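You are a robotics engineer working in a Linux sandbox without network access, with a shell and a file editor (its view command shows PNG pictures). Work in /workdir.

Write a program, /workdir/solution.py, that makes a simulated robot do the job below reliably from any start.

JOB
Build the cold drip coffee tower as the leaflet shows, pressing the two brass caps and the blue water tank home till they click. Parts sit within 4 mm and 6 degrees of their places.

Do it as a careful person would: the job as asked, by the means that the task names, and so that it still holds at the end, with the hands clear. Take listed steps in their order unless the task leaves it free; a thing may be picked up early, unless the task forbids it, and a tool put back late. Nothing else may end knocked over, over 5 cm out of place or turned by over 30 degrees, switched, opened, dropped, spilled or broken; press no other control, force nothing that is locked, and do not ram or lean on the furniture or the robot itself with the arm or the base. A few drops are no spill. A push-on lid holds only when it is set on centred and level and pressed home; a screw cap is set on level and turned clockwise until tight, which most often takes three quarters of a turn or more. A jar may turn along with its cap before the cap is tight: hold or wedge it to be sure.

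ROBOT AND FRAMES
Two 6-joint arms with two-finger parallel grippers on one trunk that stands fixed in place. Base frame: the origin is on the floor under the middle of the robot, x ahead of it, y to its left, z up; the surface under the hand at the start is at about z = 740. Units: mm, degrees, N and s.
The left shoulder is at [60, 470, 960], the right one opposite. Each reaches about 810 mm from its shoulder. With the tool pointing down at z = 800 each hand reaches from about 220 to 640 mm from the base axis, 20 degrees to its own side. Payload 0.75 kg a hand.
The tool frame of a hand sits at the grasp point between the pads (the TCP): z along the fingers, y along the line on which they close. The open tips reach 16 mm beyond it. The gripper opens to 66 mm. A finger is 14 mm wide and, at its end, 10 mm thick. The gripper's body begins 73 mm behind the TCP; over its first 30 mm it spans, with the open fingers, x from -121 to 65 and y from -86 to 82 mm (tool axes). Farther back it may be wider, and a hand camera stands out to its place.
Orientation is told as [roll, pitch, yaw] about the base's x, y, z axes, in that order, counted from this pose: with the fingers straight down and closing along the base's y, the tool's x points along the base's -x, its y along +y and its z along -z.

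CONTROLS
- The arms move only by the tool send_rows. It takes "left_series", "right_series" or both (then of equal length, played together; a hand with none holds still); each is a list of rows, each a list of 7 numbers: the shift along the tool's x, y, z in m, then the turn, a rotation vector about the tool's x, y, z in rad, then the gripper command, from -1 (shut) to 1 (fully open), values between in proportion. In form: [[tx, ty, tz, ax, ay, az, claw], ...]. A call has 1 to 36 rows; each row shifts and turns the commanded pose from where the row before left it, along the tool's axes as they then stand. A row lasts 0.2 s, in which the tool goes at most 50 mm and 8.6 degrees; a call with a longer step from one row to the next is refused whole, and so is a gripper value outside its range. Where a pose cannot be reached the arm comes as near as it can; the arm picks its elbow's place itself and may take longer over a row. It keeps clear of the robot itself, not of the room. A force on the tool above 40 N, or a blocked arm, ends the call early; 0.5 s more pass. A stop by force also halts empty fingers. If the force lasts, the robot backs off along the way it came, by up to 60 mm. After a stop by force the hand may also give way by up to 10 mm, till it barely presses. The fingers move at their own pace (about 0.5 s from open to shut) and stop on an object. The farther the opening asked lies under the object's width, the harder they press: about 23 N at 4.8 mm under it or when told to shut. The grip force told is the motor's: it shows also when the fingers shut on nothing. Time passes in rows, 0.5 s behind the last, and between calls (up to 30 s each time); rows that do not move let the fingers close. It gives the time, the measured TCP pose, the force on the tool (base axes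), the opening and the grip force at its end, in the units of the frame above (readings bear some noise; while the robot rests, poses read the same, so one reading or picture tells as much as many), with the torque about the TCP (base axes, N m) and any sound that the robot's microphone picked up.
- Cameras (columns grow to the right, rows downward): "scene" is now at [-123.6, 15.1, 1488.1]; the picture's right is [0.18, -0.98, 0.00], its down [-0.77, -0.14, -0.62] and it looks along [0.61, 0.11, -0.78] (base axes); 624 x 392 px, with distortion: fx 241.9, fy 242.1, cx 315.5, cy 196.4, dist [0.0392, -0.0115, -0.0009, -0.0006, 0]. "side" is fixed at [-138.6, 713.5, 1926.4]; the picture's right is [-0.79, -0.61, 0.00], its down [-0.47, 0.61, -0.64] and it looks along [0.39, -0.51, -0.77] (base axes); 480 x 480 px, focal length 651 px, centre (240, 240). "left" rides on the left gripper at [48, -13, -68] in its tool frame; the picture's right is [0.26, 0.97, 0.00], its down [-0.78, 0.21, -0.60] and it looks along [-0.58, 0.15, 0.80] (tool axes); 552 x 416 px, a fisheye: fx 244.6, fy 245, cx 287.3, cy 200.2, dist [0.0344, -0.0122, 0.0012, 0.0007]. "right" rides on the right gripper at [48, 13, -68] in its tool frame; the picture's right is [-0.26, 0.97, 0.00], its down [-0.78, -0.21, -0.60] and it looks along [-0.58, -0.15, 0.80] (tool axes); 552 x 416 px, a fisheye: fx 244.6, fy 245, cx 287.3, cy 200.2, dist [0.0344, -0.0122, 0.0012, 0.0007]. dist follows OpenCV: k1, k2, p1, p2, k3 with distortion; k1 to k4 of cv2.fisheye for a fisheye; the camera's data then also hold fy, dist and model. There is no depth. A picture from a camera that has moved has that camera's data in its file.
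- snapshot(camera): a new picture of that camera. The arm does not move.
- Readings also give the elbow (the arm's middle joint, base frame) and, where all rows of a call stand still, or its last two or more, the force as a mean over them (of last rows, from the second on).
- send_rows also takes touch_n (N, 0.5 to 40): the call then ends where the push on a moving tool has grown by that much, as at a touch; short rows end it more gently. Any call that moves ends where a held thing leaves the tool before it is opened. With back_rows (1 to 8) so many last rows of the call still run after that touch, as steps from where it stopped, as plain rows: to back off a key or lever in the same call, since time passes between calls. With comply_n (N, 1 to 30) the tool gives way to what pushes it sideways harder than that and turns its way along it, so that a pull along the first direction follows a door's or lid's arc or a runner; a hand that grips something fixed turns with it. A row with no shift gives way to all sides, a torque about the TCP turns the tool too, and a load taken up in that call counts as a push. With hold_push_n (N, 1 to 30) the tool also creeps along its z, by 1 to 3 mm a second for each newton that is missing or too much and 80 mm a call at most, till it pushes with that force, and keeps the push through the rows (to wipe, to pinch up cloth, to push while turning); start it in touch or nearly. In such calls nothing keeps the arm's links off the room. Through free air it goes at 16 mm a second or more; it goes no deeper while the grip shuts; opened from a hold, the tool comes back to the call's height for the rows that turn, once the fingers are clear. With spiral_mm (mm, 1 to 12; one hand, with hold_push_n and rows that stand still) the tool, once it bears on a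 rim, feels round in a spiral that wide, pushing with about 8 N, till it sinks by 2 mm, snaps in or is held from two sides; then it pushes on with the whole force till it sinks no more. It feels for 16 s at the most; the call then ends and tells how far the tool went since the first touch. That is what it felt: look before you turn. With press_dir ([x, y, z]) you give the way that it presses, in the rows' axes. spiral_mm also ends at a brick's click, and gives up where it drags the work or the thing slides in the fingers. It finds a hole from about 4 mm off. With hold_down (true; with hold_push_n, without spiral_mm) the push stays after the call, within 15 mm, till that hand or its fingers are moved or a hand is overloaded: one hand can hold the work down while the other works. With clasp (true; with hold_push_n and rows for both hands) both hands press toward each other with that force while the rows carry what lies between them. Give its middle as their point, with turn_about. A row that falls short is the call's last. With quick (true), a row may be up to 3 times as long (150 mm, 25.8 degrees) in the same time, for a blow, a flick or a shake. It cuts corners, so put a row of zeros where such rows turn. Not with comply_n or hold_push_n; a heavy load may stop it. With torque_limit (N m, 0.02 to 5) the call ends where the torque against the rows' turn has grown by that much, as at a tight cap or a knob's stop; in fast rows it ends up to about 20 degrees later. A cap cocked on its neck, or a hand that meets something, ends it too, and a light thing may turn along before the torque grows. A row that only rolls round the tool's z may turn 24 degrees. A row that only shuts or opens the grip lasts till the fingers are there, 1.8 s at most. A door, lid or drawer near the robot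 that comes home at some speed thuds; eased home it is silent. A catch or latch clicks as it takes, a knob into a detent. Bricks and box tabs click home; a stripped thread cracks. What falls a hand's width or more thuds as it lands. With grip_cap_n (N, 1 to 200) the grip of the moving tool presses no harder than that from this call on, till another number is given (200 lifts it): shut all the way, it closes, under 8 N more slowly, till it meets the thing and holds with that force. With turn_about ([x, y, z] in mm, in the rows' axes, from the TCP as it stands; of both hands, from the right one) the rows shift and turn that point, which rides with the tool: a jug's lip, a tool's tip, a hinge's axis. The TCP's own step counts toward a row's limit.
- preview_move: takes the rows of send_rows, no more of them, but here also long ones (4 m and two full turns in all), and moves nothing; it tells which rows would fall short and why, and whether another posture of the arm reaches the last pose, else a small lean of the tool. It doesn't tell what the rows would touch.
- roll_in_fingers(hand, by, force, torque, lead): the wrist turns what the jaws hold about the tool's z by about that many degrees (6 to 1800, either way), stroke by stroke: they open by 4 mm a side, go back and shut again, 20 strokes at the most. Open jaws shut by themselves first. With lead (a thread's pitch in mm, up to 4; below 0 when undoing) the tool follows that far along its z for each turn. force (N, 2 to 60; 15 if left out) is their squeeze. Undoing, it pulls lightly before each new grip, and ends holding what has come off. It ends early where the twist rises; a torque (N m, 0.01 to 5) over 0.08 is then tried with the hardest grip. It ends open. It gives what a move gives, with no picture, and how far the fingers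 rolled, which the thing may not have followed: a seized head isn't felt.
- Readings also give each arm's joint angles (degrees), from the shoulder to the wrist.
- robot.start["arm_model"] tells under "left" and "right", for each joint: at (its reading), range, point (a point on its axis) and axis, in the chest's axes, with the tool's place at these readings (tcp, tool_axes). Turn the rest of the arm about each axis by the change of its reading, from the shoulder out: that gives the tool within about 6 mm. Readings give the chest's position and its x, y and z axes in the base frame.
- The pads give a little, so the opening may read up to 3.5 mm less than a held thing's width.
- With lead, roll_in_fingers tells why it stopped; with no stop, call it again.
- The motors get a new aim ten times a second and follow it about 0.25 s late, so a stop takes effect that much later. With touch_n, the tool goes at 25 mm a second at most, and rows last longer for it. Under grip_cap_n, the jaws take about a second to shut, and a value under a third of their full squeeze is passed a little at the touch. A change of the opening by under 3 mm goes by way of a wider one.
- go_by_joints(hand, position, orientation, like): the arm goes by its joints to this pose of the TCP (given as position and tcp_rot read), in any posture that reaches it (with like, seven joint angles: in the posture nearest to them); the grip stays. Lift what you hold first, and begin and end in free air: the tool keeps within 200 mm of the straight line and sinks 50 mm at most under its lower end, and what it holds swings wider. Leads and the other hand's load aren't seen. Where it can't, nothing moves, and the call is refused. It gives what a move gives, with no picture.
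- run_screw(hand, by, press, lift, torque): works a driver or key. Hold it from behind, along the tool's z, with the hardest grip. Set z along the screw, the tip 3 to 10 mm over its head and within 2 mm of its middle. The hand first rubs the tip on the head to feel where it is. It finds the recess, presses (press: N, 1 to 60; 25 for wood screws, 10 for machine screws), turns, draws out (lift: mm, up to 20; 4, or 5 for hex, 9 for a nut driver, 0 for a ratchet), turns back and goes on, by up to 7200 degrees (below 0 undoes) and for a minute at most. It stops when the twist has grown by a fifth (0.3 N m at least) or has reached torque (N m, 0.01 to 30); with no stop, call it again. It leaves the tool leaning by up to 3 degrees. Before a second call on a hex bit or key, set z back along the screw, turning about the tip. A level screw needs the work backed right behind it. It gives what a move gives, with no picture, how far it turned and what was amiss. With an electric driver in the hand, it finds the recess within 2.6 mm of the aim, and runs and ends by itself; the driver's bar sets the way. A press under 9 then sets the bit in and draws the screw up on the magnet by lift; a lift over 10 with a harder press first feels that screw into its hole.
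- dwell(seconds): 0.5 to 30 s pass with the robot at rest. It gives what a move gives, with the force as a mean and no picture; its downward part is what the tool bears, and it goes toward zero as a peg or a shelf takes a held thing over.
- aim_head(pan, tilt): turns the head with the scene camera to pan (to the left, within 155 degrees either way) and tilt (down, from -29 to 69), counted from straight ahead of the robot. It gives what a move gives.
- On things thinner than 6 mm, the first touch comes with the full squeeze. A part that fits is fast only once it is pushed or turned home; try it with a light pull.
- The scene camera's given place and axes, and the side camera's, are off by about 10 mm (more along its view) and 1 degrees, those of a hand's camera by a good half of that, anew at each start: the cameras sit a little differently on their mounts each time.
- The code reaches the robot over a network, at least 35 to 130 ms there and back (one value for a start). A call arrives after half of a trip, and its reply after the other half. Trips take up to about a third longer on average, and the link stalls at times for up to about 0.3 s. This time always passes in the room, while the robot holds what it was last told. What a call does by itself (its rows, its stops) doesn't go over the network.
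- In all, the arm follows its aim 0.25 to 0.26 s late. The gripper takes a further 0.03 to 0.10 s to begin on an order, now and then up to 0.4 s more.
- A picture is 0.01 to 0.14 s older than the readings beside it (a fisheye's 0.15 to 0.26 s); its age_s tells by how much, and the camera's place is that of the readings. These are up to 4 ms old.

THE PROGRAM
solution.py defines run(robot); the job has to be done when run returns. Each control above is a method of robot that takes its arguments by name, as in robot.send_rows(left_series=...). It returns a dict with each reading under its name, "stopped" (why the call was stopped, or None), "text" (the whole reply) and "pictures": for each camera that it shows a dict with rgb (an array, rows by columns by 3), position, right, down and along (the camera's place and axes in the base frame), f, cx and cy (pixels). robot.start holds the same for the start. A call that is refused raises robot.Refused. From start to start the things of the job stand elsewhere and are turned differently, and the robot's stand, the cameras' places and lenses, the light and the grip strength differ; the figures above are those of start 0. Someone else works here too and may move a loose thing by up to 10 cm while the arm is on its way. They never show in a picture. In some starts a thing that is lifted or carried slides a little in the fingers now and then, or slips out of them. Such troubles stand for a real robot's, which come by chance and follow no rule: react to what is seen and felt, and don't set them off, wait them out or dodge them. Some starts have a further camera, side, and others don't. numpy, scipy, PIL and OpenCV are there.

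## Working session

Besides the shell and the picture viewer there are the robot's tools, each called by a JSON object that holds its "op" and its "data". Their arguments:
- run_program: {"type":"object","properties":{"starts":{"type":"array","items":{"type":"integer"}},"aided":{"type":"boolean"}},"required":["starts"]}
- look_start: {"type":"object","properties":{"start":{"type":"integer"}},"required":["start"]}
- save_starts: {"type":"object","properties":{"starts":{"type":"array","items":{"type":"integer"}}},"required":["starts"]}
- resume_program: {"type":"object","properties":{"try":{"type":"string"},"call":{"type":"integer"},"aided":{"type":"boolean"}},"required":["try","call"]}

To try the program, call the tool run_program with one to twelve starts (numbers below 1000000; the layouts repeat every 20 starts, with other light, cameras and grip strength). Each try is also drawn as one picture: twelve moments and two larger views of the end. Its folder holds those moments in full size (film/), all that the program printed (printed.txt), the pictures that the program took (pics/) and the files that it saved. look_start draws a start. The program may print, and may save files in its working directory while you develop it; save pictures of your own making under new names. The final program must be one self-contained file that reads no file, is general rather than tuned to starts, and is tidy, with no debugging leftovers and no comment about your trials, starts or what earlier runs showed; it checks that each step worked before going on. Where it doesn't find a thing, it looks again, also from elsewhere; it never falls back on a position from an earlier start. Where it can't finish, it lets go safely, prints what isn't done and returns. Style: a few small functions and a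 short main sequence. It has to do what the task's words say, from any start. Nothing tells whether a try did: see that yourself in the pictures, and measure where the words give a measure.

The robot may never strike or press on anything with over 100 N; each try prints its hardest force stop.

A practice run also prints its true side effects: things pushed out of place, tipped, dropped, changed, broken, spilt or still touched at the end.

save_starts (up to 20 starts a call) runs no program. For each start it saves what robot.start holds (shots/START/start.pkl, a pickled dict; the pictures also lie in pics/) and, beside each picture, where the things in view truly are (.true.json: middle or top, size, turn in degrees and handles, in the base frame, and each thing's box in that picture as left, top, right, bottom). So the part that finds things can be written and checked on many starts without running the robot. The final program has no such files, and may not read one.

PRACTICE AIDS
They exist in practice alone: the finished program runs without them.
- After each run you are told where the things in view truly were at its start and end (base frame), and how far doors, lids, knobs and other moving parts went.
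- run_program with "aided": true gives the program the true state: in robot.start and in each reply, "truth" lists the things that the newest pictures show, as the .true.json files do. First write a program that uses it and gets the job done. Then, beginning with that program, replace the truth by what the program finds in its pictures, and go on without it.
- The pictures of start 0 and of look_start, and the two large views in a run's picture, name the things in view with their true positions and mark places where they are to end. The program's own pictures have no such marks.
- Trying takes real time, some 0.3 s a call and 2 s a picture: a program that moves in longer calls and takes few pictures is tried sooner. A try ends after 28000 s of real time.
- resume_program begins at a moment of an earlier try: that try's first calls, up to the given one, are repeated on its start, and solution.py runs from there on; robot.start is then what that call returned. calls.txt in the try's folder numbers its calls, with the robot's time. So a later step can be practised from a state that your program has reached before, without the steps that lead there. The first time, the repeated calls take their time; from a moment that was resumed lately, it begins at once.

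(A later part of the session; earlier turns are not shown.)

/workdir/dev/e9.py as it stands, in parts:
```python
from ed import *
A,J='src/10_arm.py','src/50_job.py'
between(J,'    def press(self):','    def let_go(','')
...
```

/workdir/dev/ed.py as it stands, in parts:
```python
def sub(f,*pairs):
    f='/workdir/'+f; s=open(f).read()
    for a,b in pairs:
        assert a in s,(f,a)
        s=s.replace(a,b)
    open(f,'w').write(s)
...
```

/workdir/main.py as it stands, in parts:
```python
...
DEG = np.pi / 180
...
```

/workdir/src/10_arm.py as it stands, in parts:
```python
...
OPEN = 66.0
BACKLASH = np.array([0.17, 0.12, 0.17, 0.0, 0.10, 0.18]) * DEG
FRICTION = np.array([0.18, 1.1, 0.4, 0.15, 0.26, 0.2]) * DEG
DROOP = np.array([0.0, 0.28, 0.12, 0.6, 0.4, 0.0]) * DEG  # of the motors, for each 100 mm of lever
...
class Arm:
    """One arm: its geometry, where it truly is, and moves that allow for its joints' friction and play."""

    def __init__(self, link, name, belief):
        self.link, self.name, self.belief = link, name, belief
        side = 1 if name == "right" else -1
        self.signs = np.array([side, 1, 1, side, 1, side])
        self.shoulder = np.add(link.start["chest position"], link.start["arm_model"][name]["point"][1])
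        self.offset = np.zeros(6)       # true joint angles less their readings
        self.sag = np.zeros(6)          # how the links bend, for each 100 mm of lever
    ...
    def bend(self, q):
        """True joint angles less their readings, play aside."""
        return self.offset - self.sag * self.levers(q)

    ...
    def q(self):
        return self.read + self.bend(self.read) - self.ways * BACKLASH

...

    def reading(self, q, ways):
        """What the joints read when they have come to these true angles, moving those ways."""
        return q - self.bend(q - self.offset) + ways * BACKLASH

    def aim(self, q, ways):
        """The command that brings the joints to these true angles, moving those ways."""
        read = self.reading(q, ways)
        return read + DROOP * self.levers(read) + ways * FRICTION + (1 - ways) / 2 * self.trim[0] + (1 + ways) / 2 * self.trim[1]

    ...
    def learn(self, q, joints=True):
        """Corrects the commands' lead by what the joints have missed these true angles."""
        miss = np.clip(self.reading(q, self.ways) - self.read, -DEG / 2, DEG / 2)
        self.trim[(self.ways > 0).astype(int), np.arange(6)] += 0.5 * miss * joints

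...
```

```bash
cd /workdir; cat src/40_bench.py src/25_find.py
```

```text
# ---------------------------------------------------------------- the robot and what it knows

# Poses of the left hand that show its half of the table (x, y, z, tilt and turn in degrees); the right hand mirrors them.
LOOKOUTS = np.array([(430, 60, 970, 0, -45), (300, 130, 970, -15, -35), (320, 130, 950, 45, -60), (450, 250, 970, -10, -25),
                     (540, 90, 970, 25, -35), (560, 300, 980, 15, -15), (480, 440, 970, 5, 0), (320, 400, 970, -15, -10)])


class Thing(Node):
    def __init__(self, belief, kind):
        super().__init__(belief)
        self.kind, self.placed, self.lost, self.origin = kind, False, False, None

    def lay(self, pose):
        """Takes the thing to lie loose at about this pose."""
        self.put(None, pose)
        self.waver(2.5)
        self.lost = False

    def leeway(self, mm):
        """The root of a covariance for the ways the thing can move: between the fingertips, in the tower or on the table."""
        pose, spin = self.pose(), 0 if self.kind.round else 0.4
        if self.parent and not isinstance(self.parent, Thing):
            about, moves = self.parent.pose() @ shift(2, 0, 16 - self.kind.depth), spread((1, 0.25, 1), (0.3, 1.2, 0.3))
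        elif self.parent or lean_of(pose) > 3 * DEG or pose[2, 3] > TABLE + 18:
            about, moves = pose @ shift(*self.kind.middle), spread(1, (1.2, 1.2, spin))
        else:
            about, moves = shift(*pose[:3, 3]), spread((1, 1, 0.1), (0.05, 0.05, spin))
        return adjoint(inverse(pose) @ about) * moves * mm

    def waver(self, mm):
        self.belief.fade(self.slot, 1, self.leeway(mm))

    def grasp(self, arm):
        """The fingers have shut on the thing, which centres it between them."""
        self.origin = self.pose()
        self.put(arm.hand, self.origin)
        self.local = shift(0, -apply(self.local, [0, 0, self.kind.pinch])[1], 0) @ self.local
        self.waver(1.5)

    def rest(self, parent, pose, mm, degrees):
        """Takes the thing to stand within about so far of a pose, in the tower or (with no parent) on the table."""
        self.put(parent, pose)
        self.shake(mm, degrees)

    def shake(self, mm, degrees):
        self.loosen(spread((mm, mm, 0.5 * mm), (degrees, degrees, 0 if self.kind.round else 0.4 * mm)))


class Bench:
    def __init__(self, robot):
        self.link, self.belief, self.things, self.base = Link(robot), Belief(), [], None
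        self.arms = self.link.arms = [Arm(self.link, name, self.belief) for name in ("left", "right")]
        self.table = SPOTS[0, 0, :2], SPOTS[-1, -1, :2]
        for arm in self.arms:
            self.measure(arm, arm.hand, fingers(arm.opening), [], reach=20)

    def other(self, arm):
        return self.arms[arm is self.arms[0]]

    def held(self, arm):
        return [thing for thing in self.things if thing.parent is arm.hand]

    def obstacles(self, *without):
        return [(thing.kind.shape, thing.pose()) for thing in self.things if thing not in without and not thing.lost]

    def screens(self, thing):
        """The things that may hide a thing."""
        return self.obstacles(thing, *(other for other in self.things if other.kind.clear))

    def measure(self, arm, node, shape, screens, leeway=None, guess=None, reach=15):
        """Seeks a shape in the arm's last picture, where it is expected or else within a leeway, and corrects the belief."""
        pose, back = node.pose(), inverse(arm.camera.pose())
        slopes = adjoint(inverse(pose)) @ (node.slopes() - arm.camera.slopes())
        cov, screens = slopes @ self.belief.cov @ slopes.T, [(screen, back @ place) for screen, place in screens]
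        fit = track(arm.picture, shape, back @ pose, cov, screens, None if guess is None else back @ guess, reach)
        if leeway is not None and fit.support < 0.8:
            wide = track(arm.picture, shape, back @ pose, cov + leeway @ leeway.T, screens, reach=50)
            if wide.support > max(fit.support + 0.1, 0.48) and wide.evidence > 1.2 * fit.evidence + 5:
                self.belief.fade(node.slot, 1, leeway)
                fit = wide
        if fit.good:
            self.belief.fuse(slopes, fit.information, fit.pull)
        return fit

    def look(self, arm, focus=None):
        """Takes a picture and measures all things near the camera. Returns the fit of the focus, which may have moved."""
        arm.picture, fits, others = self.link.picture(arm.name), {}, arm.jaws() + self.other(arm).body()
        for thing in sorted(self.things, key=lambda thing: thing is focus):
            to = (inverse(arm.camera.pose()) @ thing.pose())[:3, 3]
            if norm(to) < 450 and to[2] > 0 and not thing.lost and thing.kind not in FIXTURES:
                leeway = thing.leeway(8) if thing is focus and thing.parent in (None, arm.hand) else None
                fits[thing] = self.measure(arm, thing, thing.kind.shape, others + self.screens(thing), leeway)
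        return fits.get(focus, Fit())

    def travel(self, arm, pose, onward=None):
        if not arm.anchored:
            arm.anchor()
        held = self.held(arm)
        load = np.vstack([np.zeros((0, 3))] + [apply(t.local, hull.skin(10)) for t in held for hull in t.kind.shape.hulls])
        path = plan_route(arm, pose, load, self.obstacles(*held) + self.other(arm).body())
        if onward is None:
            arm.follow(path)
        else:
            arm.poise(pose, onward, path[:-1])

    def park(self, arm):
        home = shift(*arm.shoulder) @ shift(260, 0, 90) @ TOOL_DOWN
        if norm((home - arm.hand.pose())[:3, 3]) > 40:
            self.travel(arm, home)

    def watch(self, arm, thing, poses, span, eyes, busy=()):
        """Brings the arm's camera to where it would see the thing at some poses, clear of the busy shapes."""
        points = np.vstack([apply(pose, hull.skin(20)) for pose in poses for hull in thing.kind.shape.hulls])
        arm.grip, obstacles = OPEN, self.obstacles() + self.other(arm).body() + list(busy)
        self.travel(arm, plan_view(arm, points, span, obstacles, self.other(arm).body() + self.screens(thing), eyes))

    def tour(self, arm, scatter):
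        """Takes the arm round those of its lookouts that it can get to, and yields after a look from each."""
        side, arm.grip = 1 if arm.name == "left" else -1, OPEN
        self.park(self.other(arm))
        for x, y, z, tilt, yaw in LOOKOUTS + scatter * RANDOM.uniform(-1, 1, LOOKOUTS.shape) * [40, 40, 0, 10, 25]:
            with suppress(Trouble):
                self.travel(arm, shift(x, side * y, z) @ turn(2, side * yaw * DEG) @ turn(1, -tilt * DEG) @ TOOL_DOWN)
                self.look(arm)
                yield

    def view(self, arm):
        return View(arm.picture, arm.camera.pose(), arm.jaws() + self.other(arm).body() + self.obstacles())

    def calibrate(self, arm):
        """Finds the tower's base with an arm whose errors are not yet known."""
        base = self.base
        base.lost = True
        for scatter in (0, 1, 1):
            for _ in self.tour(arm, scatter):
                view = View(arm.picture, arm.camera.pose(), arm.jaws())
                rough = view.back @ find(BASE, [view], self.table, [])[0]
                jaws = [(shape, view.back @ pose) for shape, pose in arm.jaws()]
                fit = track(arm.picture, BASE.shape, rough, np.diag(spread(10, 4) ** 2), jaws, reach=20)
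                if fit.support < 0.7 or fit.count < 200:
                    continue
                pose = arm.camera.pose() @ fit.pose
                if arm is self.arms[0]:
                    base.put(None, shift(*pose[:2, 3], TABLE) @ turn(2, yaw_of(pose)))
                    base.loosen(spread((30, 30, 0.2), (0.05, 0.05, 8)))
                guess = max(pose @ spins(BASE), key=lambda pose: pose[:3, 0] @ base.pose()[:3, 0])
                base.lost = not self.measure(arm, base, BASE.shape, arm.jaws(), guess=guess, reach=3).good
                if not base.lost:
                    return
        raise Trouble("the base is nowhere to be seen")

    def survey(self):
        """Calibrates both arms on the base and finds all the other things."""
        self.base, shots = Thing(self.belief, BASE), []
        self.base.placed, self.things = True, [self.base]
        for arm in self.arms:
            self.calibrate(arm)
            shots += [(self.view(arm), self.base.pose()) for _ in self.tour(arm, 0)]
        for view, base in shots:
            view.back = view.back @ base @ inverse(self.base.pose())
        views, doubtful = [view for view, _ in shots], []
        self.table = table_top(views)
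        for kind in PARTS:
            pose, edges = find(kind, views, self.table, self.obstacles())
            thing = Thing(self.belief, kind)
            thing.lay(pose)
            self.things.append(thing)
            thing.lost = edges < kind.faint
            if edges < 1.3 * kind.faint or lean_of(pose) > 0:
                doubtful.append(thing)
            for view in views if not thing.lost else ():
                view.cover(kind.shape, pose)
        for thing in doubtful:
            if thing.kind not in FIXTURES:
                self.search(thing)

    def close_views(self, thing, span):
        """Views, from several sides, of where a thing is thought to be."""
        views, eyes = [], []
        near, far = sorted(self.arms, key=lambda arm: norm(arm.shoulder - thing.pose()[:3, 3]))
        for arm in (near, near, far):
            with suppress(Trouble):
                self.park(self.other(arm))
                self.watch(arm, thing, [thing.pose()], span, eyes)
                self.look(arm)
                views.append(self.view(arm))
                eyes.append(arm.camera.pose()[:3, 3])
        return views

    def search(self, thing):
        """Finds a thing anew: near where it was, else all over the table, and makes sure of it from close by."""
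        kind, thing.lost, views, toured = thing.kind, True, [], False
        for _ in range(5):
            before = apply(thing.pose(), kind.middle)
            views = views[-19:] + self.close_views(thing, 250)
            pose, edges = find(kind, views, self.table, self.obstacles())
            if edges < kind.faint:
                views += [self.view(arm) for arm in self.arms for _ in self.tour(arm, toured)]
                toured, (pose, edges) = True, find(kind, views, self.table, self.obstacles())
            elif norm(apply(pose, kind.middle) - before) < 50:
                return thing.lay(pose)
            thing.put(None, pose)
        raise Trouble(f"the {kind.name} is nowhere to be seen")
# ---------------------------------------------------------------- finding things

SPOTS = np.float32(np.stack(np.meshgrid(np.arange(200, 800, 4), np.arange(-640, 600, 4), TABLE, indexing="ij"), -1)[:, :, 0])


class View:
    """A picture from a known place: its colours told against the table's, and which pixels are not yet spoken for."""

    def __init__(self, picture, camera, screens):
        self.picture, self.back = picture, inverse(camera)
        self.free = np.uint8(picture.shows(np.tensordot([1j, 1], np.indices(picture.rgb.shape[:2]), 1)))
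        for shape, pose in screens:
            self.cover(shape, pose)
        red, green, blue = cv2.split(np.log(cv2.GaussianBlur(np.float32(picture.rgb), (0, 0), 0.7) + 6))
        tints = np.dstack([red - green, blue - green, green])
        pixels, free = self.project(SPOTS)
        seen = pick(tints, pixels)[free] if free.any() else tints.reshape(-1, 3)
        tints -= np.median(seen[np.argsort(norm((seen - np.median(seen, 0)) * [5, 5, 1], axis=1))[:len(seen) // 2 + 1]], 0)
        self.tints = [np.float16(tint) for tint in cv2.split(tints)]
        self.busy = np.float32(np.maximum(norm(picture.grain(), axis=-1) / 127, np.clip(norm(tints * [8, 8, 2], axis=-1) - 0.5, 0, 0.5)))

    def cover(self, shape, pose):
        for hull in shape.hulls:
            points = apply(self.back @ pose, hull.skin(20))
            points = points[points[:, 2] > 0.2 * norm(points, axis=1)]
            if len(points):
                outline = cv2.convexHull(np.int32(pairs(self.picture.project(points)).round()))
                cv2.fillConvexPoly(self.free, outline, 0)
                cv2.polylines(self.free, [outline], True, 0, 4)

    def project(self, points):
        """Pixels for points in the base frame, and whether they are free and near enough to tell."""
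        points = apply(np.float32(self.back), points)
        pixels = self.picture.project(points)
        return pixels, (pick(self.free, pixels) > 0) & (norm(points, axis=-1) < 480)


def hue(kind, view):
    """For each pixel, from 0 to 1: whether its tints are the kind's."""
    return 1 / (1 + sum(((np.float32(tint) - usual) / leeway) ** 2 for tint, usual, leeway in zip(view.tints, *kind.tint)) / 6) ** 2


def from_above(views, images, height):
    """The mean of what some images, one for each view, show at every spot."""
    total, count = 0, 0.3
    for view, image in zip(views, images):
        pixels, free = view.project(SPOTS + np.float32(UP * height))
        total, count = total + free * pick(image, pixels), count + free
    return np.float32(total / count)


def table_top(views):
    """The least and the greatest x and y of the table."""
    bare = from_above(views, [np.uint8(cv2.blur(view.busy, (9, 9)) < 0.12) for view in views], 0) > 0.5
    bare = SPOTS[cv2.morphologyEx(np.uint8(bare), cv2.MORPH_OPEN, np.ones((13, 13))) > 0][:, :2]
    return bare.min(0) - 8, bare.max(0) + 8


def within(table, places, margin=0):
    return ((places[..., :2] > table[0] + margin) & (places[..., :2] < table[1] - margin)).all(-1)


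def chances(kind, views):
    """For each spot, how much the views show of the kind's colour there, and how little of bare table."""
    height = max(kind.lifts) + 8
    colour = from_above(views, [view.hue for view in views], height)
    clutter = from_above(views, [cv2.blur(view.busy * view.free, (17, 17)) for view in views], height)
    return cv2.blur(colour, (5, 5)) * clutter ** 2 + 1e-12


@cache
def sketches(kind):
    """Points inside a kind; and points on its outline, with their directions, from every side in steps of 15 degrees."""
    inside = np.vstack([hull.middle + 0.8 * (hull.skin(kind.size / 8) - hull.middle) for hull in kind.shape.hulls])
    outlines = np.zeros((24, 12, 2, 48, 3), np.float32)
    for i, j in np.ndindex(24, 12):
        eye = kind.middle + (200 + kind.size) * (turn(2, i * 15 * DEG) @ turn(1, (j + 0.5) * 15 * DEG))[:3, 2]
        lines = np.array(kind.shape.outline(eye, kind.size / 30))
        behind = hidden(lines[0], eye, kind.shape, -0.2)
        lines = lines[:, behind == behind.all()]
        outlines[i, j] = lines[:, np.linspace(0, lines.shape[1] - 1, 48).astype(int)]
    return np.float32(inside[RANDOM.choice(len(inside), 24)]), outlines


def likeness(kind, poses, views, blur):
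    """How well the views bear out a kind at each pose: by its edges, and by its colour."""
    inside, outlines = sketches(kind)
    total, weight = np.zeros((2, len(poses))), np.full((2, len(poses)), 0.3)
    for view in views:
        picture, local = view.picture, np.float32(view.back @ poses)
        middles = apply(local, kind.middle)
        near = np.flatnonzero((norm(middles, axis=1) < 450 + kind.size / 2) & (middles[:, 2] > 0.4 * norm(middles, axis=1)))
        if not len(near):
            continue
        local, trust = local[near], np.minimum((200 + kind.size / 2) / norm(middles[near], axis=1), 1) ** 2
        x, y, z = -np.einsum("nji,nj->in", local[:, :3, :3], middles[near])
        lines = outlines[np.int32(np.arctan2(y, x) / DEG / 15 + 24.5) % 24, np.int32(np.arctan2(np.hypot(x, y), z) / DEG / 15.001)]
        edge, normals = picture.lines(apply(local, lines[:, 0]), apply(local * np.float32([1, 1, 1, 0]), lines[:, 1]))
        face = picture.project(apply(local, inside))
        for k, (pixels, values) in enumerate([(edge, picture.support(edge, normals, blur)), (face, pick(view.hue, face))]):
            free = pick(view.free, pixels)
            total[k, near] += trust * (values * free).mean(1)
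            weight[k, near] += trust * free.mean(1)
    return total / weight


def rest_tilts(kind):
    """The tilts at which a round kind can lie once it has toppled."""
    hull = ConvexHull(kind.corners[:, ::2])
    wide = norm(np.diff(hull.points[hull.simplices], axis=1)[:, 0], axis=1) > 7
    tilts = np.unique(np.abs(np.arctan2(hull.equations[wide, 0], -hull.equations[wide, 1])).round(2))
    return tilts[tilts > 0]


def laid(kind, guesses):
    """Poses for rows of: x and y of the middle, height of the lowest point above the table, turn and tilt."""
    x, y, lift, yaw, tilt = guesses.T
    poses = turn(2, yaw) @ turn(1, tilt) @ shift(*-kind.middle)
    return shift(x, y, TABLE + lift - (poses[:, 2, :3] @ kind.corners.T + poses[:, 2, 3:]).min(1)) @ poses


def sift(kind, tilts, views, table, obstacles, count):
    """Tries a kind at many likely spots on the table, clear of the obstacles, and refines the best."""
    def merit(guesses, blur):
        poses = laid(kind, guesses)
        edges, colour = likeness(kind, poses, views, blur)
        overlap = np.maximum(-gaps(apply(poses, sketches(kind)[0]), obstacles) - blur, 0)
        return (1 + 0.4 * blur) * edges + 0.7 * np.tanh(2.5 * colour) - 0.2 * overlap + within(table, guesses)

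    def best_around(places, scatter, blur):
        guesses = np.c_[places[:, :2] + RANDOM.normal(0, scatter, (count, 2)), RANDOM.choice(kind.lifts, count),
                        RANDOM.uniform(0, 2 * np.pi, count), RANDOM.choice(tilts, count)]
        guesses = guesses[np.argsort(-merit(guesses, blur + kind.size // 80))]
        cells = np.c_[guesses[:, :2] // 25, guesses[:, 4], guesses[:, 3] // 0.8 * (any(tilts) or not kind.round)]
        return guesses[np.sort(np.unique(cells, axis=0, return_index=True)[1])]

    odds = np.float64(chances(kind, views)[within(table, SPOTS)])
    guesses = best_around(RANDOM.choice(SPOTS[within(table, SPOTS)], count, p=odds / odds.sum()), 2, 3)
    places = guesses[np.sort(np.unique(guesses[:, :2] // 25, axis=0, return_index=True)[1])]
    guesses = np.vstack([places[:15], best_around(places[(RANDOM.geometric(0.15, count) - 1) % len(places)], 7, 2)])
    for share, stride, blur in ((100, 4, 2), (60, 3, 2), (36, 2.5, 1), (24, 2, 1), (16, 1.5, 1), (10, 1, 0), (5, 0.5, 0)):
        guesses, angle = guesses[:share * count // 8000], min(2 / kind.size, 0.05)
        steps = RANDOM.normal(size=(len(guesses), 600 // share + 25, 5)) * [1, 1, 0, angle, angle * any(tilts)]
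        steps[:, 0] = 0
        trials = guesses[:, None] + steps * stride * (1 + kind.size / 300)
        merits = merit(trials.reshape(-1, 5), blur).reshape(len(guesses), -1)
        guesses = trials[np.arange(len(guesses)), merits.argmax(1)][np.argsort(-merits.max(1))]
    return laid(kind, guesses[:1])[0]


def filling(kind, pose, views):
    """How many more pixels within the kind's outline have its colour than not."""
    total = 0
    for view in views:
        free = view.free.copy()
        view.cover(kind.shape, pose)
        total, view.free = total + ((free - view.free) * (view.hue - 0.25)).sum(), free
    return total


def right_end_up(kind, pose, views):
    """A thing on its side looks much the same end for end: picks the way round that its colour fills better."""
    _, _, low, _, high = max(kind.shape.walls, key=lambda wall: wall[1] + wall[3])
    return max(pose, pose @ shift(0, 0, low + high) @ turn(1, np.pi), key=lambda pose: filling(kind, pose, views))


def find(kind, views, table, obstacles):
    """The likeliest pose of a kind, and how well the views bear it out. It takes more to believe that it has toppled."""
    for view in views:
        view.hue = hue(kind, view)
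    poses = [sift(kind, [0.0], views, table, obstacles, 3000 if kind.round else 8000)]
    if kind.round and likeness(kind, poses[0][None], views, 0)[0, 0] < 0.55:
        poses.append(sift(kind, rest_tilts(kind), views, table, obstacles, 8000))
    edges, colour = likeness(kind, np.array(poses), views, 0)
    scores = edges * np.tanh(4 * colour) * [np.interp(lean_of(pose) / DEG, [0, 10, 30, 110, 140], [1, 0.5, 0.93, 0.93, 0.8]) for pose in poses]
    pose = poses[scores.argmax()]
    return right_end_up(kind, pose, views) if abs(pose[2, 2]) < 0.25 else pose, scores.max()
```

```bash
cd /workdir; cat dev/h.py; cat dev/ev.sh dev/dt.sh dev/ed.py; grep -ln BACKLASH dev/*.py; nproc; cat src/05_belief.py
```

```text
"dev harness: runs main.run with logging only (truth, if there, is used for the log alone)"
import os; os.environ['OPENBLAS_NUM_THREADS']='1'
import sys,pickle,time,re,traceback,cProfile,resource; sys.path[:0]=['/workdir/dev','/workdir']
import main
from main import *
np.set_printoptions(precision=1,suppress=True,linewidth=220)
KINDS={k.name:k for k in [BASE]+PARTS}
def kname(n):
    w=n.split()
    if w[1]=='tower' and w[0] in('dark','pale'): return w[0]+' '+w[2]
    return 'filter' if 'filter' in n else w[-1]
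PROFILE=False
class G: start=None; stop=9999; notes=[]; ev=[]; depth=0; pics=[]; npk=0; n=0; truth=[]; looks=[]; known={}; f=None; bench=None; t=0
def log(s,ev=False):
    if G.f is None: G.f=open('detail.txt','w')
    s=re.sub(r'\[ +','[',re.sub(r' +',' ',s)).replace(' ]',']'); G.f.write(('* ' if ev else '')+f'c{G.n} {s}\n'); G.f.flush()
main.print=lambda s:log('PRINT '+s,True)
class Rec:
    def __init__(s,robot): s.robot=robot; s.start=robot.start; s.Refused=robot.Refused
    def __getattr__(s,n):
        f=getattr(s.robot,n)
        def g(**kw):
            if G.n>=G.stop: raise SystemExit
            r=f(**kw); G.n+=1; G.t=r['text'].split('t: ')[1].split()[0] if 't: ' in r['text'] else G.t
            if n=='snapshot': keep_pic(r['pictures'][kw['camera']])
            if n=='snapshot': G.truth=r.get('truth',[]); watch_truth()
            for l in r['text'].split('\n'):
                if not re.match(r'(t:|hardest press|stops so far|left_|right_|chest|head pan|taken|(left|right) joints allow)',l): log('TEXT '+l[:150],'snap' not in l)
            return r
        return g
def watch_truth():
    held=[t.kind.name for t in (G.bench.things if G.bench else []) if t.parent and not isinstance(t.parent,Thing)]
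    for t in G.truth:
        k=kname(t['name']); L=G.known.setdefault(k,[]); c=np.array(t['centre']); d=[norm(c-p) for p in L]
        if len(L)<(2 if 'post' in k or k=='cap' else 1) and min(d,default=99)>8: L.append(c); continue
        i=int(np.argmin(d))
        if d[i]>4 and k not in held and k!=getattr(G,'just',None): log(f'MOVED {k} {L[i]} -> {c} tilt {t["tilt"]}',True)
        if d[i]>4 and len(L)>1 and k in held:
            h=[x for x in G.bench.things if x.kind.name==k and x.parent and not isinstance(x.parent,Thing)]; i=getattr(G,'hi',i) if getattr(G,'hk',None) is h[0] else i; G.hi,G.hk=i,h[0]
        L[i]=c
    G.just=held[0] if held else None
def true_of(th):
    c=apply(th.pose(),[0,0,th.kind.height/2]); T=[t for t in G.truth if kname(t['name'])==th.kind.name]
    return min(T,key=lambda t:norm(t['centre']-c)) if T else None
def vs(th):
    t=true_of(th)
    return f" e{apply(th.pose(),[0,0,th.kind.height/2])-t['centre']} lean {lean_of(th.pose())/DEG:.1f}/{t['tilt']} foot {t['foot_top_z'][0]-740:.0f}" if t else ''
_look=Bench.look
def look(b,arm,focus=None):
    G.bench=b; G.notes=[]; before=arm.camera.pose(); p0=focus.pose() if focus else None; G.sup={}; fit=_look(b,arm,focus); d=untwist(inverse(before)@arm.camera.pose())
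    fr=sys._getframe(1)
    while fr.f_code.co_name in('g','sight','glance','<listcomp>'): fr=fr.f_back
    S=fr.f_locals.get('self'); S=S if isinstance(S,Setting) else None; s=f'L{len(G.looks)} {fr.f_code.co_name} {arm.name[0]} j{norm(d[:3]):.1f}/{norm(d[3:])/DEG:.1f}'; ev=False
    if focus:
        u=untwist(inverse(p0)@focus.pose()); s+=f' {focus.kind.name} {fit.support:.2f}/{fit.count} d{norm(u[:3]):.1f}/{norm(u[3:5])/DEG:.1f}'+vs(focus); ev=norm(u[:3])>9
        if S: s+=f' off {S.off()[:3,3]} mis {S.misfit():.1f}'
        elif 'carry' in fr.f_locals: u=untwist(inverse(arm.hand.pose())@focus.pose()@fr.f_locals['carry'].grip); s+=f' rel {u[:3]} {u[3:]/DEG}'
        s+=f' op {arm.opening} F{np.round(arm.force)}' if arm.opening<64 else ''
    else: s+=' '+' '.join(f'{t.kind.name[0]}{t.kind.name[-3:]}:{f.support:.2f}' for t,f in G.sup.items() if f.count>20)
    log(s,ev)
    G.looks.append(dict(notes=G.notes,h=arm.name,n=G.n,cam=arm.camera.pose(),hand=arm.hand.pose(),opening=arm.opening,truth=G.truth,fn=fr.f_code.co_name,q=arm.q,read=arm.read,ways=arm.ways.copy(),command=arm.command.copy(),force=arm.force,
        focus=b.things.index(focus) if focus else None,things=[(t.kind.name,t.pose(),G.sup[t].support if t in G.sup else None,t.parent is arm.hand,t.placed,t.lost) for t in b.things]))
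    return fit
Bench.look=look
_measure=Bench.measure
def measure(b,arm,node,*a,**k):
    fit=_measure(b,arm,node,*a,**k)
    if isinstance(node,Thing) and hasattr(G,'sup'): G.sup[node]=fit
    return fit
Bench.measure=measure
def wrapf(owner,name,before=None,after=None):
    f=getattr(owner,name)
    def g(*a,**k):
        if before: before(*a)
        r=f(*a,**k)
        if after: after(r,*a)
        return r
    setattr(owner,name,g)
def tilt_of(P): return np.arccos(-P[2,2])/DEG
wrapf(main,'fit_part',lambda b,k,s:log(f'== {k.name} t{G.t} cpu{time.process_time():.0f}'))
wrapf(main,'take',lambda b,t,c:log(f'take {t.kind.name} {c.arm.name} cost {c.cost:.1f} {"RELAY" if isinstance(c.goal,Spot) else ""} at {t.pose()[:3,3]} lean {lean_of(t.pose())/DEG:.0f} hand tilt {tilt_of(t.pose()@c.grip):.0f}/{tilt_of(c.grip):.0f}'))
wrapf(main,'find',None,lambda r,k,v,*a:log(f'find {k.name} {r[1]:.2f} {apply(r[0],k.middle)} tilt {lean_of(r[0])/DEG:.0f} views {len(v)}'))
wrapf(Bench,'search',lambda b,t:log(f'search {t.kind.name}'),lambda r,b,t:log(f'found {t.kind.name}'+vs(t),True))
wrapf(main,'leave',lambda b:log('leave '+', '.join(f'{a.name} {a.offset/DEG}' for a in b.arms)))
def keep_pic(p,flush=False):
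    if p is not None: G.pics.append(dict({k:v for k,v in p.items() if k!='rgb'},jpg=cv2.imencode('.jpg',np.ascontiguousarray(p['rgb'][...,::-1]),[cv2.IMWRITE_JPEG_QUALITY,95,cv2.IMWRITE_JPEG_SAMPLING_FACTOR,cv2.IMWRITE_JPEG_SAMPLING_FACTOR_444])[1]))
    if len(G.pics)==100 or flush: pickle.dump(G.pics,open(f'shots{G.npk}.pkl','wb')); G.npk+=1; G.pics=[]
def idx(n): return None if n is None else n.parent.name if isinstance(n.parent,Arm) else n.slot.start//6
def event(owner,name,args):
    f=getattr(owner,name)
    def g(s,*a,**k):
        if not G.depth: G.ev.append((name,)+args(s,*a,**k))
        elif name=='note': G.notes.append((name,)+args(s,*a,**k))
        G.depth+=1
        try: return f(s,*a,**k)
        finally: G.depth-=1
    setattr(owner,name,g)
event(Arm,'note',lambda s,r:(s.name,{k:v for k,v in r.items() if k.startswith(s.name+'_')},s.ways.copy(),getattr(s,'command',np.zeros(6)).copy(),s.grip))
event(Bench,'look',lambda s,arm,focus=None:(arm.name,idx(focus),len(G.looks),[(idx(t),t.kind.name,t.lost,t.placed) for t in s.things]))
event(Bench,'measure',lambda s,arm,node,*a,guess=None,**k:(arm.name,idx(node),None if guess is None else inverse(arm.camera.pose())@guess))
for n in('waver','shake'): event(Thing,n,lambda s,*mm:(idx(s),*mm))
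event(Thing,'grasp',lambda s,arm:(idx(s),arm.name))
event(Thing,'lay',lambda s,pose:(idx(s),pose,G.bench.base.pose()))
event(Thing,'rest',lambda s,parent,pose,*mm:(idx(s),idx(parent),pose,mm,s.pose(),G.bench.base.pose()))
event(Thing,'put',lambda s,parent,pose:(idx(s),idx(parent),pose))
event(Thing,'loosen',lambda s,dev:(idx(s),dev))
class P(pickle.Pickler):
    def persistent_id(s,o): return o.name if isinstance(o,Kind) else 'link' if isinstance(o,Link) else 'pic' if isinstance(o,Picture) else None
def checkpoint(b,what,obj=None):
    with open(f'ck{G.n}_{what}.pkl','wb') as f: P(f).dump((b,obj))
def restore(robot,path):
    link=Link(robot)
    class U(pickle.Unpickler):
        def persistent_load(s,i): return link if i=='link' else None if i=='pic' else KINDS[i]
    b,obj=U(open(path,"rb")).load(); link.arms=b.arms; G.bench=b
    for a in b.arms:
        if hasattr(robot,"snapshot"): a.picture=link.picture(a.name)
    return b,obj
wrapf(main,'fit_part',lambda b,k,s:checkpoint(b,k.name.replace(' ','')))
wrapf(Setting,'insert',lambda s:s.kind in(PALE_SHELF,CAP,TANK,FILTER) and checkpoint(s.bench,'enter'+s.kind.name.replace(' ',''),s))
def finish(b):
    steps=STEPS[sum(t.placed for t in b.things)-1:]
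    try:
        while steps: main.fit_part(b,steps[0][0],Site(b,*steps[0])); steps=steps[1:]
    except Trouble as t: log(f'PRINT Not done {t}',True)
    main.leave(b)
def run(robot,job=None):
    t0=time.time(); cv2.setNumThreads(1); pr=cProfile.Profile()
    import ctypes
        for n in('scipy_openblas_set_num_threads64_','scipy_openblas_set_num_threads','openblas_set_num_threads'):
            if hasattr(ctypes.CDLL(l),n): getattr(ctypes.CDLL(l),n)(1)
    if PROFILE: pr.enable()
    try: (job or main.run)(Rec(robot))
    except SystemExit: pass
    except Exception: log('CRASH '+traceback.format_exc()[-900:],True)
    log(f'END looks {len(G.looks)} t{G.t} wall {time.time()-t0:.0f} cpu {time.process_time():.0f} mem {resource.getrusage(0).ru_maxrss//1000}',True); PROFILE and pr.dump_stats('prof.out'); pickle.dump(G.looks,open('log.pkl','wb')); keep_pic(None,True)
    pickle.dump(dict(ev=G.ev,start=dict(robot.start,pictures={h:robot.start['pictures'].get(h) for h in('left','right')})),open('events.pkl','wb'))
#!/bin/bash
# ev.sh RUN [max lines per start]: events of each start
for d in /workdir/runs/$1*; do echo "## $(basename $d) relays $(grep -c RELAY $d/detail.txt)"; grep '^\*' $d/detail.txt | cut -c3-170 | awk -v n=${2:-12} '{a[NR]=$0} END{for(i=1;i<=NR;i++) if(i<=n-2||i>NR-2) print a[i]; else if(i==n-1) print "..."}'; done
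#!/bin/bash
# dt.sh RUNDIR FROM TO : detail lines between two call numbers
awk -v a=$2 -v b=$3 '{s=$0; sub(/^\* /,"",s); split(s,w," "); n=substr(w[1],2)+0; if(n>=a&&n<=b) print s}' /workdir/runs/$1/detail.txt | cut -c1-${4:-170}
def sub(f,*pairs):
    f='/workdir/'+f; s=open(f).read()
    for a,b in pairs:
        assert a in s,(f,a)
        s=s.replace(a,b)
    open(f,'w').write(s)
def between(f,a,b,new):
    f='/workdir/'+f; s=open(f).read(); i=s.index(a); j=s.index(b,i+1) if b else len(s)
    open(f,'w').write(s[:i]+new+s[j:])
dev/t_b.py
2
# ---------------------------------------------------------------- what is known, and how well

class Belief:
    """A Kalman filter over the errors of all poses and of the arms' calibration, six numbers for each."""

    def __init__(self, room=44):
        self.nudges, self.cov = [], np.zeros((6 * room, 6 * room))

    def add(self, nudge, deviations):
        """Takes on six numbers; nudge(step) corrects them."""
        slot = slice(6 * len(self.nudges), 6 * len(self.nudges) + 6)
        self.nudges.append(nudge)
        self.fade(slot, 0, np.diag(deviations))
        return slot

    def fade(self, slot, keep, doubt):
        """Keeps a share of what is known of these numbers, and adds fresh doubt (a covariance's root)."""
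        self.cov[slot] *= keep
        self.cov[:, slot] *= keep
        self.cov[slot, slot] += doubt @ doubt.T

    def fuse(self, slopes, information, pull):
        """Takes in a measurement of slopes @ errors, in information form."""
        cross = self.cov @ slopes.T
        gain = cross @ inverse(np.eye(6) + information @ slopes @ cross)
        self.cov -= gain @ information @ cross.T
        self.cov = (self.cov + self.cov.T) / 2
        for nudge, step in zip(self.nudges, (gain @ pull).reshape(-1, 6)):
            nudge(step)


class Node:
    """An uncertain pose, told from its parent's (or from the base frame)."""

    def __init__(self, belief, parent=None, local=np.eye(4), deviations=np.zeros(6)):
        self.belief, self.parent, self.local = belief, parent, local
        self.slot = belief.add(self.nudge, deviations)

    def nudge(self, step):
        self.local = self.local @ twist(step)

    def pose(self):
        return self.parent.pose() @ self.local if self.parent else self.local

    def slopes(self):
        """This pose's twist, in the base frame, for each of the belief's numbers."""
        slopes = self.parent.slopes() if self.parent else np.zeros((6, len(self.belief.cov)))
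        slopes[:, self.slot] += adjoint(self.pose())
        return slopes

    def put(self, parent, pose):
        """Starts afresh at a pose in the base frame, riding on parent."""
        self.parent, self.local = parent, inverse(parent.pose()) @ pose if parent else pose
        self.belief.fade(self.slot, 0, np.zeros((6, 6)))

    def loosen(self, deviations, about=None):
        """Adds doubt, told in the axes of a pose (if none: in level axes at the thing's own place)."""
        pose = self.pose()
        about = shift(*pose[:3, 3]) if about is None else about
        self.belief.fade(self.slot, 1, adjoint(inverse(pose) @ about) * deviations)
```

```bash
cd /workdir; cp -r src src_042; cd dev; export OPENBLAS_NUM_THREADS=1; python3 - <<'E'
from ed import *
sub('src/10_arm.py',
("BACKLASH = np.array([0.17, 0.12, 0.17, 0.0, 0.10, 0.18]) * DEG\n",""),
('"""True joint angles less their readings, play aside."""','"""True joint angles less their readings."""'),
("return self.read + self.bend(self.read) - self.ways * BACKLASH","return self.read + self.bend(self.read)"),
('''    def reading(self, q, ways):
        """What the joints read when they have come to these true angles, moving those ways."""
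        return q - self.bend(q - self.offset) + ways * BACKLASH
''','''    def reading(self, q):
        """What the joints read at these true angles."""
        return q - self.bend(q - self.offset)
'''),
("read = self.reading(q, ways)","read = self.reading(q)"),
("self.reading(q, self.ways)","self.reading(q)"),
("allow for its joints' friction and play.","allow for its joints' friction."))
E
cd ..; python3 build.py; grep -n "BACKLASH\|reading(" main.py; cat dev/t_b.py; cat dev/t_f.py
```

```text
409:    def reading(self, q):
415:        read = self.reading(q)
501:        miss = np.clip(self.reading(q) - self.read, -DEG / 2, DEG / 2)
from lk import *
np.set_printoptions(precision=2,suppress=True,linewidth=200)
from h import kname
def rob(X,y,s=.6,lam=1e-1):
    w=np.ones(len(y))
    for _ in range(20):
        A=(X.T*w)@X+lam*np.eye(X.shape[1]); c=np.linalg.solve(A,(X.T*w)@y); w=1/(1+((y-X@c)/(2*s))**2)
    return c,s*np.sqrt(np.diag(np.linalg.inv(A)))
D=[]
for d in sorted(glob.glob('/workdir/runs/04[02]*')):
    r=d.split('/')[-1]; LL=looks(r); E=pickle.load(open(d+'/events.pkl','rb'))
    class Rb: start=E['start']
    arms={n:Arm(Link(Rb),n,Belief()) for n in('left','right')}; p=None
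    for L in LL:
        if L['focus'] is None: continue
        k,P,_,held=L['things'][L['focus']][:4]
        if not held:
            if L['fn'] in('come_over','check'): p=None
            continue
        c=apply(P,[0,0,KINDS[k].height/2]); T=[t for t in L['truth'] if kname(t['name'])==k]
        if not T: continue
        t=min(T,key=lambda t:norm(t['centre']-c)); a=arms[L['h']]; cur=dict(L=L,t=np.array(t['centre']),c=c)
        if p is not None and p['L']['h']==L['h'] and L['fn'] not in('seat','work_in') and p['L']['fn'] not in ('seat','work_in') and norm(L['read']-p['L']['read'])<15*DEG:
            A=p['L']; own=apply(inverse(a.tool(A['q'])),p['c']); pred=apply(a.tool(A['q']+L['read']-A['read']),own)-p['c']
            J=(apply(a.tool(A['q']+1e-5*np.eye(6)),own)-p['c']).T/1e-5*DEG
            D.append(dict(r=r,h=L['h'],y=cur['t']-p['t']-pred,J=J,dw=L['ways']-A['ways'],l1=(L['command']-L['read'])/DEG,l0=(A['command']-A['read'])/DEG,fn=L['fn'],q=A['q']))
        p=cur
pickle.dump(D,open('/tmp/bl.pkl','wb')); print(len(D))
y=np.concatenate([d['y'] for d in D]); mad=lambda r:1.48*np.median(np.abs(r))
W=np.vstack([-d['J']*d['dw'] for d in D]); Ld=np.vstack([-d['J']*(d['l1']-d['l0']) for d in D]); S=np.vstack([-d['J']*(np.tanh(d['l1']/.2)-np.tanh(d['l0']/.2)) for d in D])
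print('none',y.std(),mad(y),'old',(y-W@BACKLASH/DEG).std(),mad(y-W@BACKLASH/DEG))
for name,X in(('ways',W),('lead',Ld),('sign',S),('ways+lead',np.c_[W,Ld])):
    c,s=rob(X,y); print(name,c,'+-',s.max(),(y-X@c).std().round(2),mad(y-X@c).round(2))
for key in sorted({(d['r'],d['h']) for d in D}):
    m=np.repeat([(d['r'],d['h'])==key for d in D],3); c,s=rob(W[m][:,1:3].sum(1,keepdims=True),y[m]); print(key[0][-3:],key[1][0],m.sum()//3,c,s,end=' | ')
import h,pickle,glob
from h import *
class R: start={}
def ck(run,what,i=0):
    f=sorted(glob.glob(f'/workdir/runs/{run}/ck*_{what}.pkl'),key=lambda s:int(s.split('/ck')[-1].split('_')[0]))[i]; return restore(R,f)
if __name__=='__main__':
    b,_=ck('028_start248','cap',1); L=pickle.load(open('/workdir/runs/028_start248/log.pkl','rb')); arm=b.arms[1]
    for i in (185,187,188,189,190,191):
        q=L[i]['q']; _,el,wr,tool=arm.frames(q); P=apply(el,FOREARM_SKIN)
        cap=[t for t in b.things if t.kind is CAP and t.placed][0]; c=apply(inverse(el),apply(cap.pose(),[0,0,20])); c2=apply(inverse(tool),apply(cap.pose(),[0,0,20]))
        print(i,q/DEG,gaps(np.float32(P[None]),b.obstacles()),'cap top in forearm',c,'in tool',c2, gaps(np.float32(apply(tool,hand_points(44))[None]),[o for o in b.obstacles() if o[1][2,3]>800]))
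```

```bash
cd /workdir; ls runs | grep 042; dev/dt.sh 042_start302 95 125 200; echo; dev/dt.sh 042_start302 455 480 200; echo; dev/dt.sh 042_start314 595 615 200; ls runs/042_start302
```

```text
042_start302
042_start303
042_start306
042_start307
042_start308
042_start312
042_start313
042_start314
042_start315
042_start316
042_start317
042_start319
c96 L42 seat l j0.7/0.1 dark post 0.72/311 d0.8/0.1 e[2.7 -6.4 -0.2] lean 0.5/1 foot 20 off [-1.3 -1.1 0.3] mis 1.6 op 19.8 F[4. -3. 11.]
c100 L43 check l j1.7/0.3 dark post 0.77/267 d0.8/0.7 e[3.4 -6.4 0.2] lean 1.1/0 foot 20 off [-1. -0.6 -0.3] mis 1.3 op 42.9 F[0. 0. -5.]
c101 L44 check r j0.1/0.0 dark post 0.63/102 d0.5/0.1 e[3.1 -6.2 0.6] lean 1.1/0 foot 20 off [-0.8 -0.5 0.1] mis 1.0
c101 == dark post t178.1 cpu25
c101 take dark post left cost 9.4 at [669.3 252.7 752.] lean 0 hand tilt 50/50
c105 L45 come_over l j2.9/0.4 dark post 0.83/246 d0.3/0.0 e[5.1 -8.4 0.5] lean 0.0/0 foot 12 rel [37.5 0.8 28.8] [-0.2 0.2 -0.2] op 42.9 F[3. -1. 2.]
c107 L46 come_over l j0.3/0.0 dark post 0.84/234 d0.1/0.0 e[4.9 -8.4 0.5] lean 0.0/0 foot 12 rel [39.1 -0.8 32.2] [0.1 0. -0.1] op 42.9 F[3. 0. 3.]
c109 L47 grip l j2.4/0.2 dark post 0.82/252 d0.3/0.0 e[4.9 -8.1 0.5] lean 0.0/0 foot 12 rel [0.1 -0.6 1.8] [0.4 -0.1 0.1] op 42.9 F[-4. 0. 2.]
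c112 L48 take l j1.2/0.1 dark post 0.88/266 d3.3/0.1 e[5.8 -7.5 -2.] lean 0.3/0 foot 63 rel [-2.1 0.1 -0.4] [0.1 -0.1 0.1] op 19.8 F[-0. -0. -5.]
c112 PRINT dark post: the hand has no room there
c114 L49 recover l j0.4/0.1 dark post 0.86/267 d0.7/0.2 e[4.9 -8. -1.3] lean 0.7/1 foot 109 op 19.8 F[-0. -0. -6.]
c117 L50 change_view l j1.6/0.2 dark post 0.83/274 d1.7/0.5 e[-0.3 -6.2 -0.8] lean 0.2/0 foot 42 off [-1.1 -2.8 40.7] mis 3.0 op 19.8 F[-4. 4. 2.]
c118 L51 change_view r j0.5/0.4 dark post 0.83/97 d3.2/0.0 e[2.1 -4.3 0.1] lean 0.2/0 foot 42 off [-3. -5.2 41.6] mis 6.0
c122 L52 line_up l j0.7/0.1 dark post 0.85/274 d0.4/0.2 e[1.8 -3.4 -0.6] lean 0.1/0 foot 23 off [0.4 -0.5 22.9] mis 0.6 op 19.8 F[-8. 9. 2.]
c123 L53 line_up r j0.3/0.1 dark post 0.74/105 d0.2/0.0 e[1.9 -3.3 -0.6] lean 0.1/0 foot 23 off [0.2 -0.6 22.9] mis 0.7
c125 L54 enter l j0.8/0.1 dark post 0.85/275 d0.8/0.2 e[2.6 -3.6 0.4] lean 0.2/0 foot 11 off [-0.5 -0.3 10.9] mis 0.6 op 19.8 F[-7. 6. 2.]

c455 L191 seat r j0.6/0.0 cap 0.60/118 d0.7/0.0 e[0.3 -5.9 1.3] lean 0.3/1 foot 210 off [-0.1 0.3 1.3] mis 0.4 op 20.9 F[-5. -4. 2.]
c459 L192 check r j1.1/0.1 cap 0.81/104 d0.3/0.1 e[1.1 -5.3 -0.] lean 0.1/0 foot 210 off [-0.6 1.3 -0.] mis 1.4 op 43.7 F[-14. -12. -6.]
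c460 L193 check l j0.2/0.0 cap 0.49/45 d1.4/0.1 e[0.3 -5.8 1.] lean 0.1/0 foot 210 off [-0.2 0.4 1.] mis 0.5
c460 == nozzle t773.1 cpu54
c460 take nozzle right cost 6.1 at [304.2 -150.5 739.9] lean 0 hand tilt 32/32
c464 L194 come_over r j1.3/0.1 nozzle 0.94/179 d0.6/0.0 e[0.2 -4. -0.1] lean 0.0/0 foot 0 rel [15.5 1.4 22.5] [0.1 0. -0.3] op 57.8 F[-5. -5. 3.]
c466 L195 come_over r j0.0/0.0 nozzle 0.95/174 d0.2/0.0 e[0.3 -4.2 -0.1] lean 0.0/0 foot 0 rel [15.8 -0.6 24.6] [0.2 0.1 -0.1] op 57.8 F[-6. -5. 2.]
c468 L196 grip r j2.0/0.3 nozzle 0.86/224 d0.4/0.0 e[0.7 -4. -0.1] lean 0.0/0 foot 0 rel [1.1 -1.2 -0.1] [-0.2 -0. 0.2] op 57.8 F[1. 0. 2.]
c471 L197 take r j1.1/0.2 nozzle 0.84/222 d1.9/0.2 e[-0.4 -4.7 -1.8] lean 0.3/1 foot 31 rel [0.4 0. -1.3] [-0.4 0. 0.2] op 35.2 F[-2. -1. -7.]
c471 PRINT nozzle: the hand has no room there
c473 L198 recover r j0.3/0.1 nozzle 0.84/215 d0.4/0.1 e[0.5 -4.7 -1.4] lean 0.5/1 foot 60 op 35.2 F[-2. -1. -7.]
c477 L199 change_view r j1.1/0.4 nozzle 0.79/210 d1.3/0.2 e[1.2 -4.2 0.8] lean 0.5/1 foot 36 off [1.7 -0.9 36.8] mis 1.9 op 35.2 F[-3. -8. 1.]
c478 L200 change_view l j2.5/0.3 nozzle 0.54/74 d0.2/0.0 e[1.3 -4.3 0.7] lean 0.5/1 foot 36 off [1.6 -1. 36.7] mis 1.9
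c480 L201 line_up r j0.3/0.0 nozzle 0.78/216 d0.3/0.1 e[1.8 -4. 0.7] lean 0.1/1 foot 15 off [0. 0.2 15.7] mis 0.2 op 35.2 F[-6. -13. 2.]

c595 L227 check r j0.5/0.1 cap 0.82/106 d0.6/0.0 e[5.7 3.4 -0.1] lean 0.5/0 foot 210 off [0.2 0.3 -0.1] mis 0.4 op 44.7 F[-9. -15. -7.]
c596 L228 check l j0.1/0.0 cap 0.46/76 d0.6/0.1 e[5.6 3.1 0.4] lean 0.4/0 foot 210 off [-0.1 0.3 0.4] mis 0.3
c596 == nozzle t965.7 cpu65
c596 take nozzle right cost 4.2 at [560.1 -193.9 739.9] lean 0 hand tilt 14/14
c600 L229 come_over r j1.6/0.0 nozzle 0.86/166 d0.5/0.0 e[7.6 4. -0.1] lean 0.1/0 foot 0 rel [8.9 -3.2 28.4] [0. 0.4 -0.5] op 58.4 F[1. -0. 3.]
c602 L230 come_over r j0.3/0.0 nozzle 0.84/166 d0.1/0.0 e[7.6 3.8 -0.1] lean 0.1/0 foot 0 rel [8.1 -2.5 28.] [0.1 0.1 -0.1] op 58.4 F[-3. -2. 2.]
c604 L231 come_over r j0.2/0.0 nozzle 0.86/161 d0.2/0.0 e[7.7 3.9 -0.1] lean 0.1/0 foot 0 rel [6.7 1.5 31.6] [0.1 0.1 -0.] op 58.4 F[-0. -1. 4.]
c606 L232 come_over r j0.2/0.0 nozzle 0.83/166 d0.1/0.0 e[7.7 4. -0.1] lean 0.1/0 foot 0 rel [8.7 -0.8 28.6] [0.1 0.2 -0.1] op 58.4 F[1. 0. 3.]
c608 L233 grip r j1.4/0.2 nozzle 0.90/204 d0.7/0.0 e[7.1 4.3 -0.1] lean 0.1/0 foot 0 rel [1. 3.1 1.7] [-0.2 0.1 0.1] op 58.4 F[2. 1. 3.]
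c611 L234 take r j0.9/0.1 nozzle 0.83/193 d0.9/0.6 e[6. 5.3 -4.5] lean 0.3/1 foot 31 rel [-0.2 -0.1 -2.2] [-0.3 -1. 0.1] op 34.4 F[4. 4. -6.]
c611 PRINT nozzle: the hand has no room there
c613 L235 recover r j0.9/0.2 nozzle 0.85/191 d1.0/0.2 e[6.7 5.6 -3.7] lean 0.3/0 foot 57 op 34.4 F[0. -0. -6.]
calls.txt
ck101_darkpost.pkl
ck168_darkshelf.pkl
ck204_funnel.pkl
ck233_filter.pkl
ck247_enterfilter.pkl
ck264_dish.pkl
ck290_palepost.pkl
ck317_palepost.pkl
ck342_paleshelf.pkl
ck357_enterpaleshelf.pkl
ck390_cap.pkl
ck403_entercap.pkl
ck40_beaker.pkl
ck429_cap.pkl
ck447_entercap.pkl
ck460_nozzle.pkl
ck520_tank.pkl
ck536_entertank.pkl
ck564_lid.pkl
ck74_darkpost.pkl
detail.txt
events.pkl
film
film.png
log.pkl
pics
printed.txt
shots0.pkl
shots1.pkl
shots2.pkl
solution.py
```

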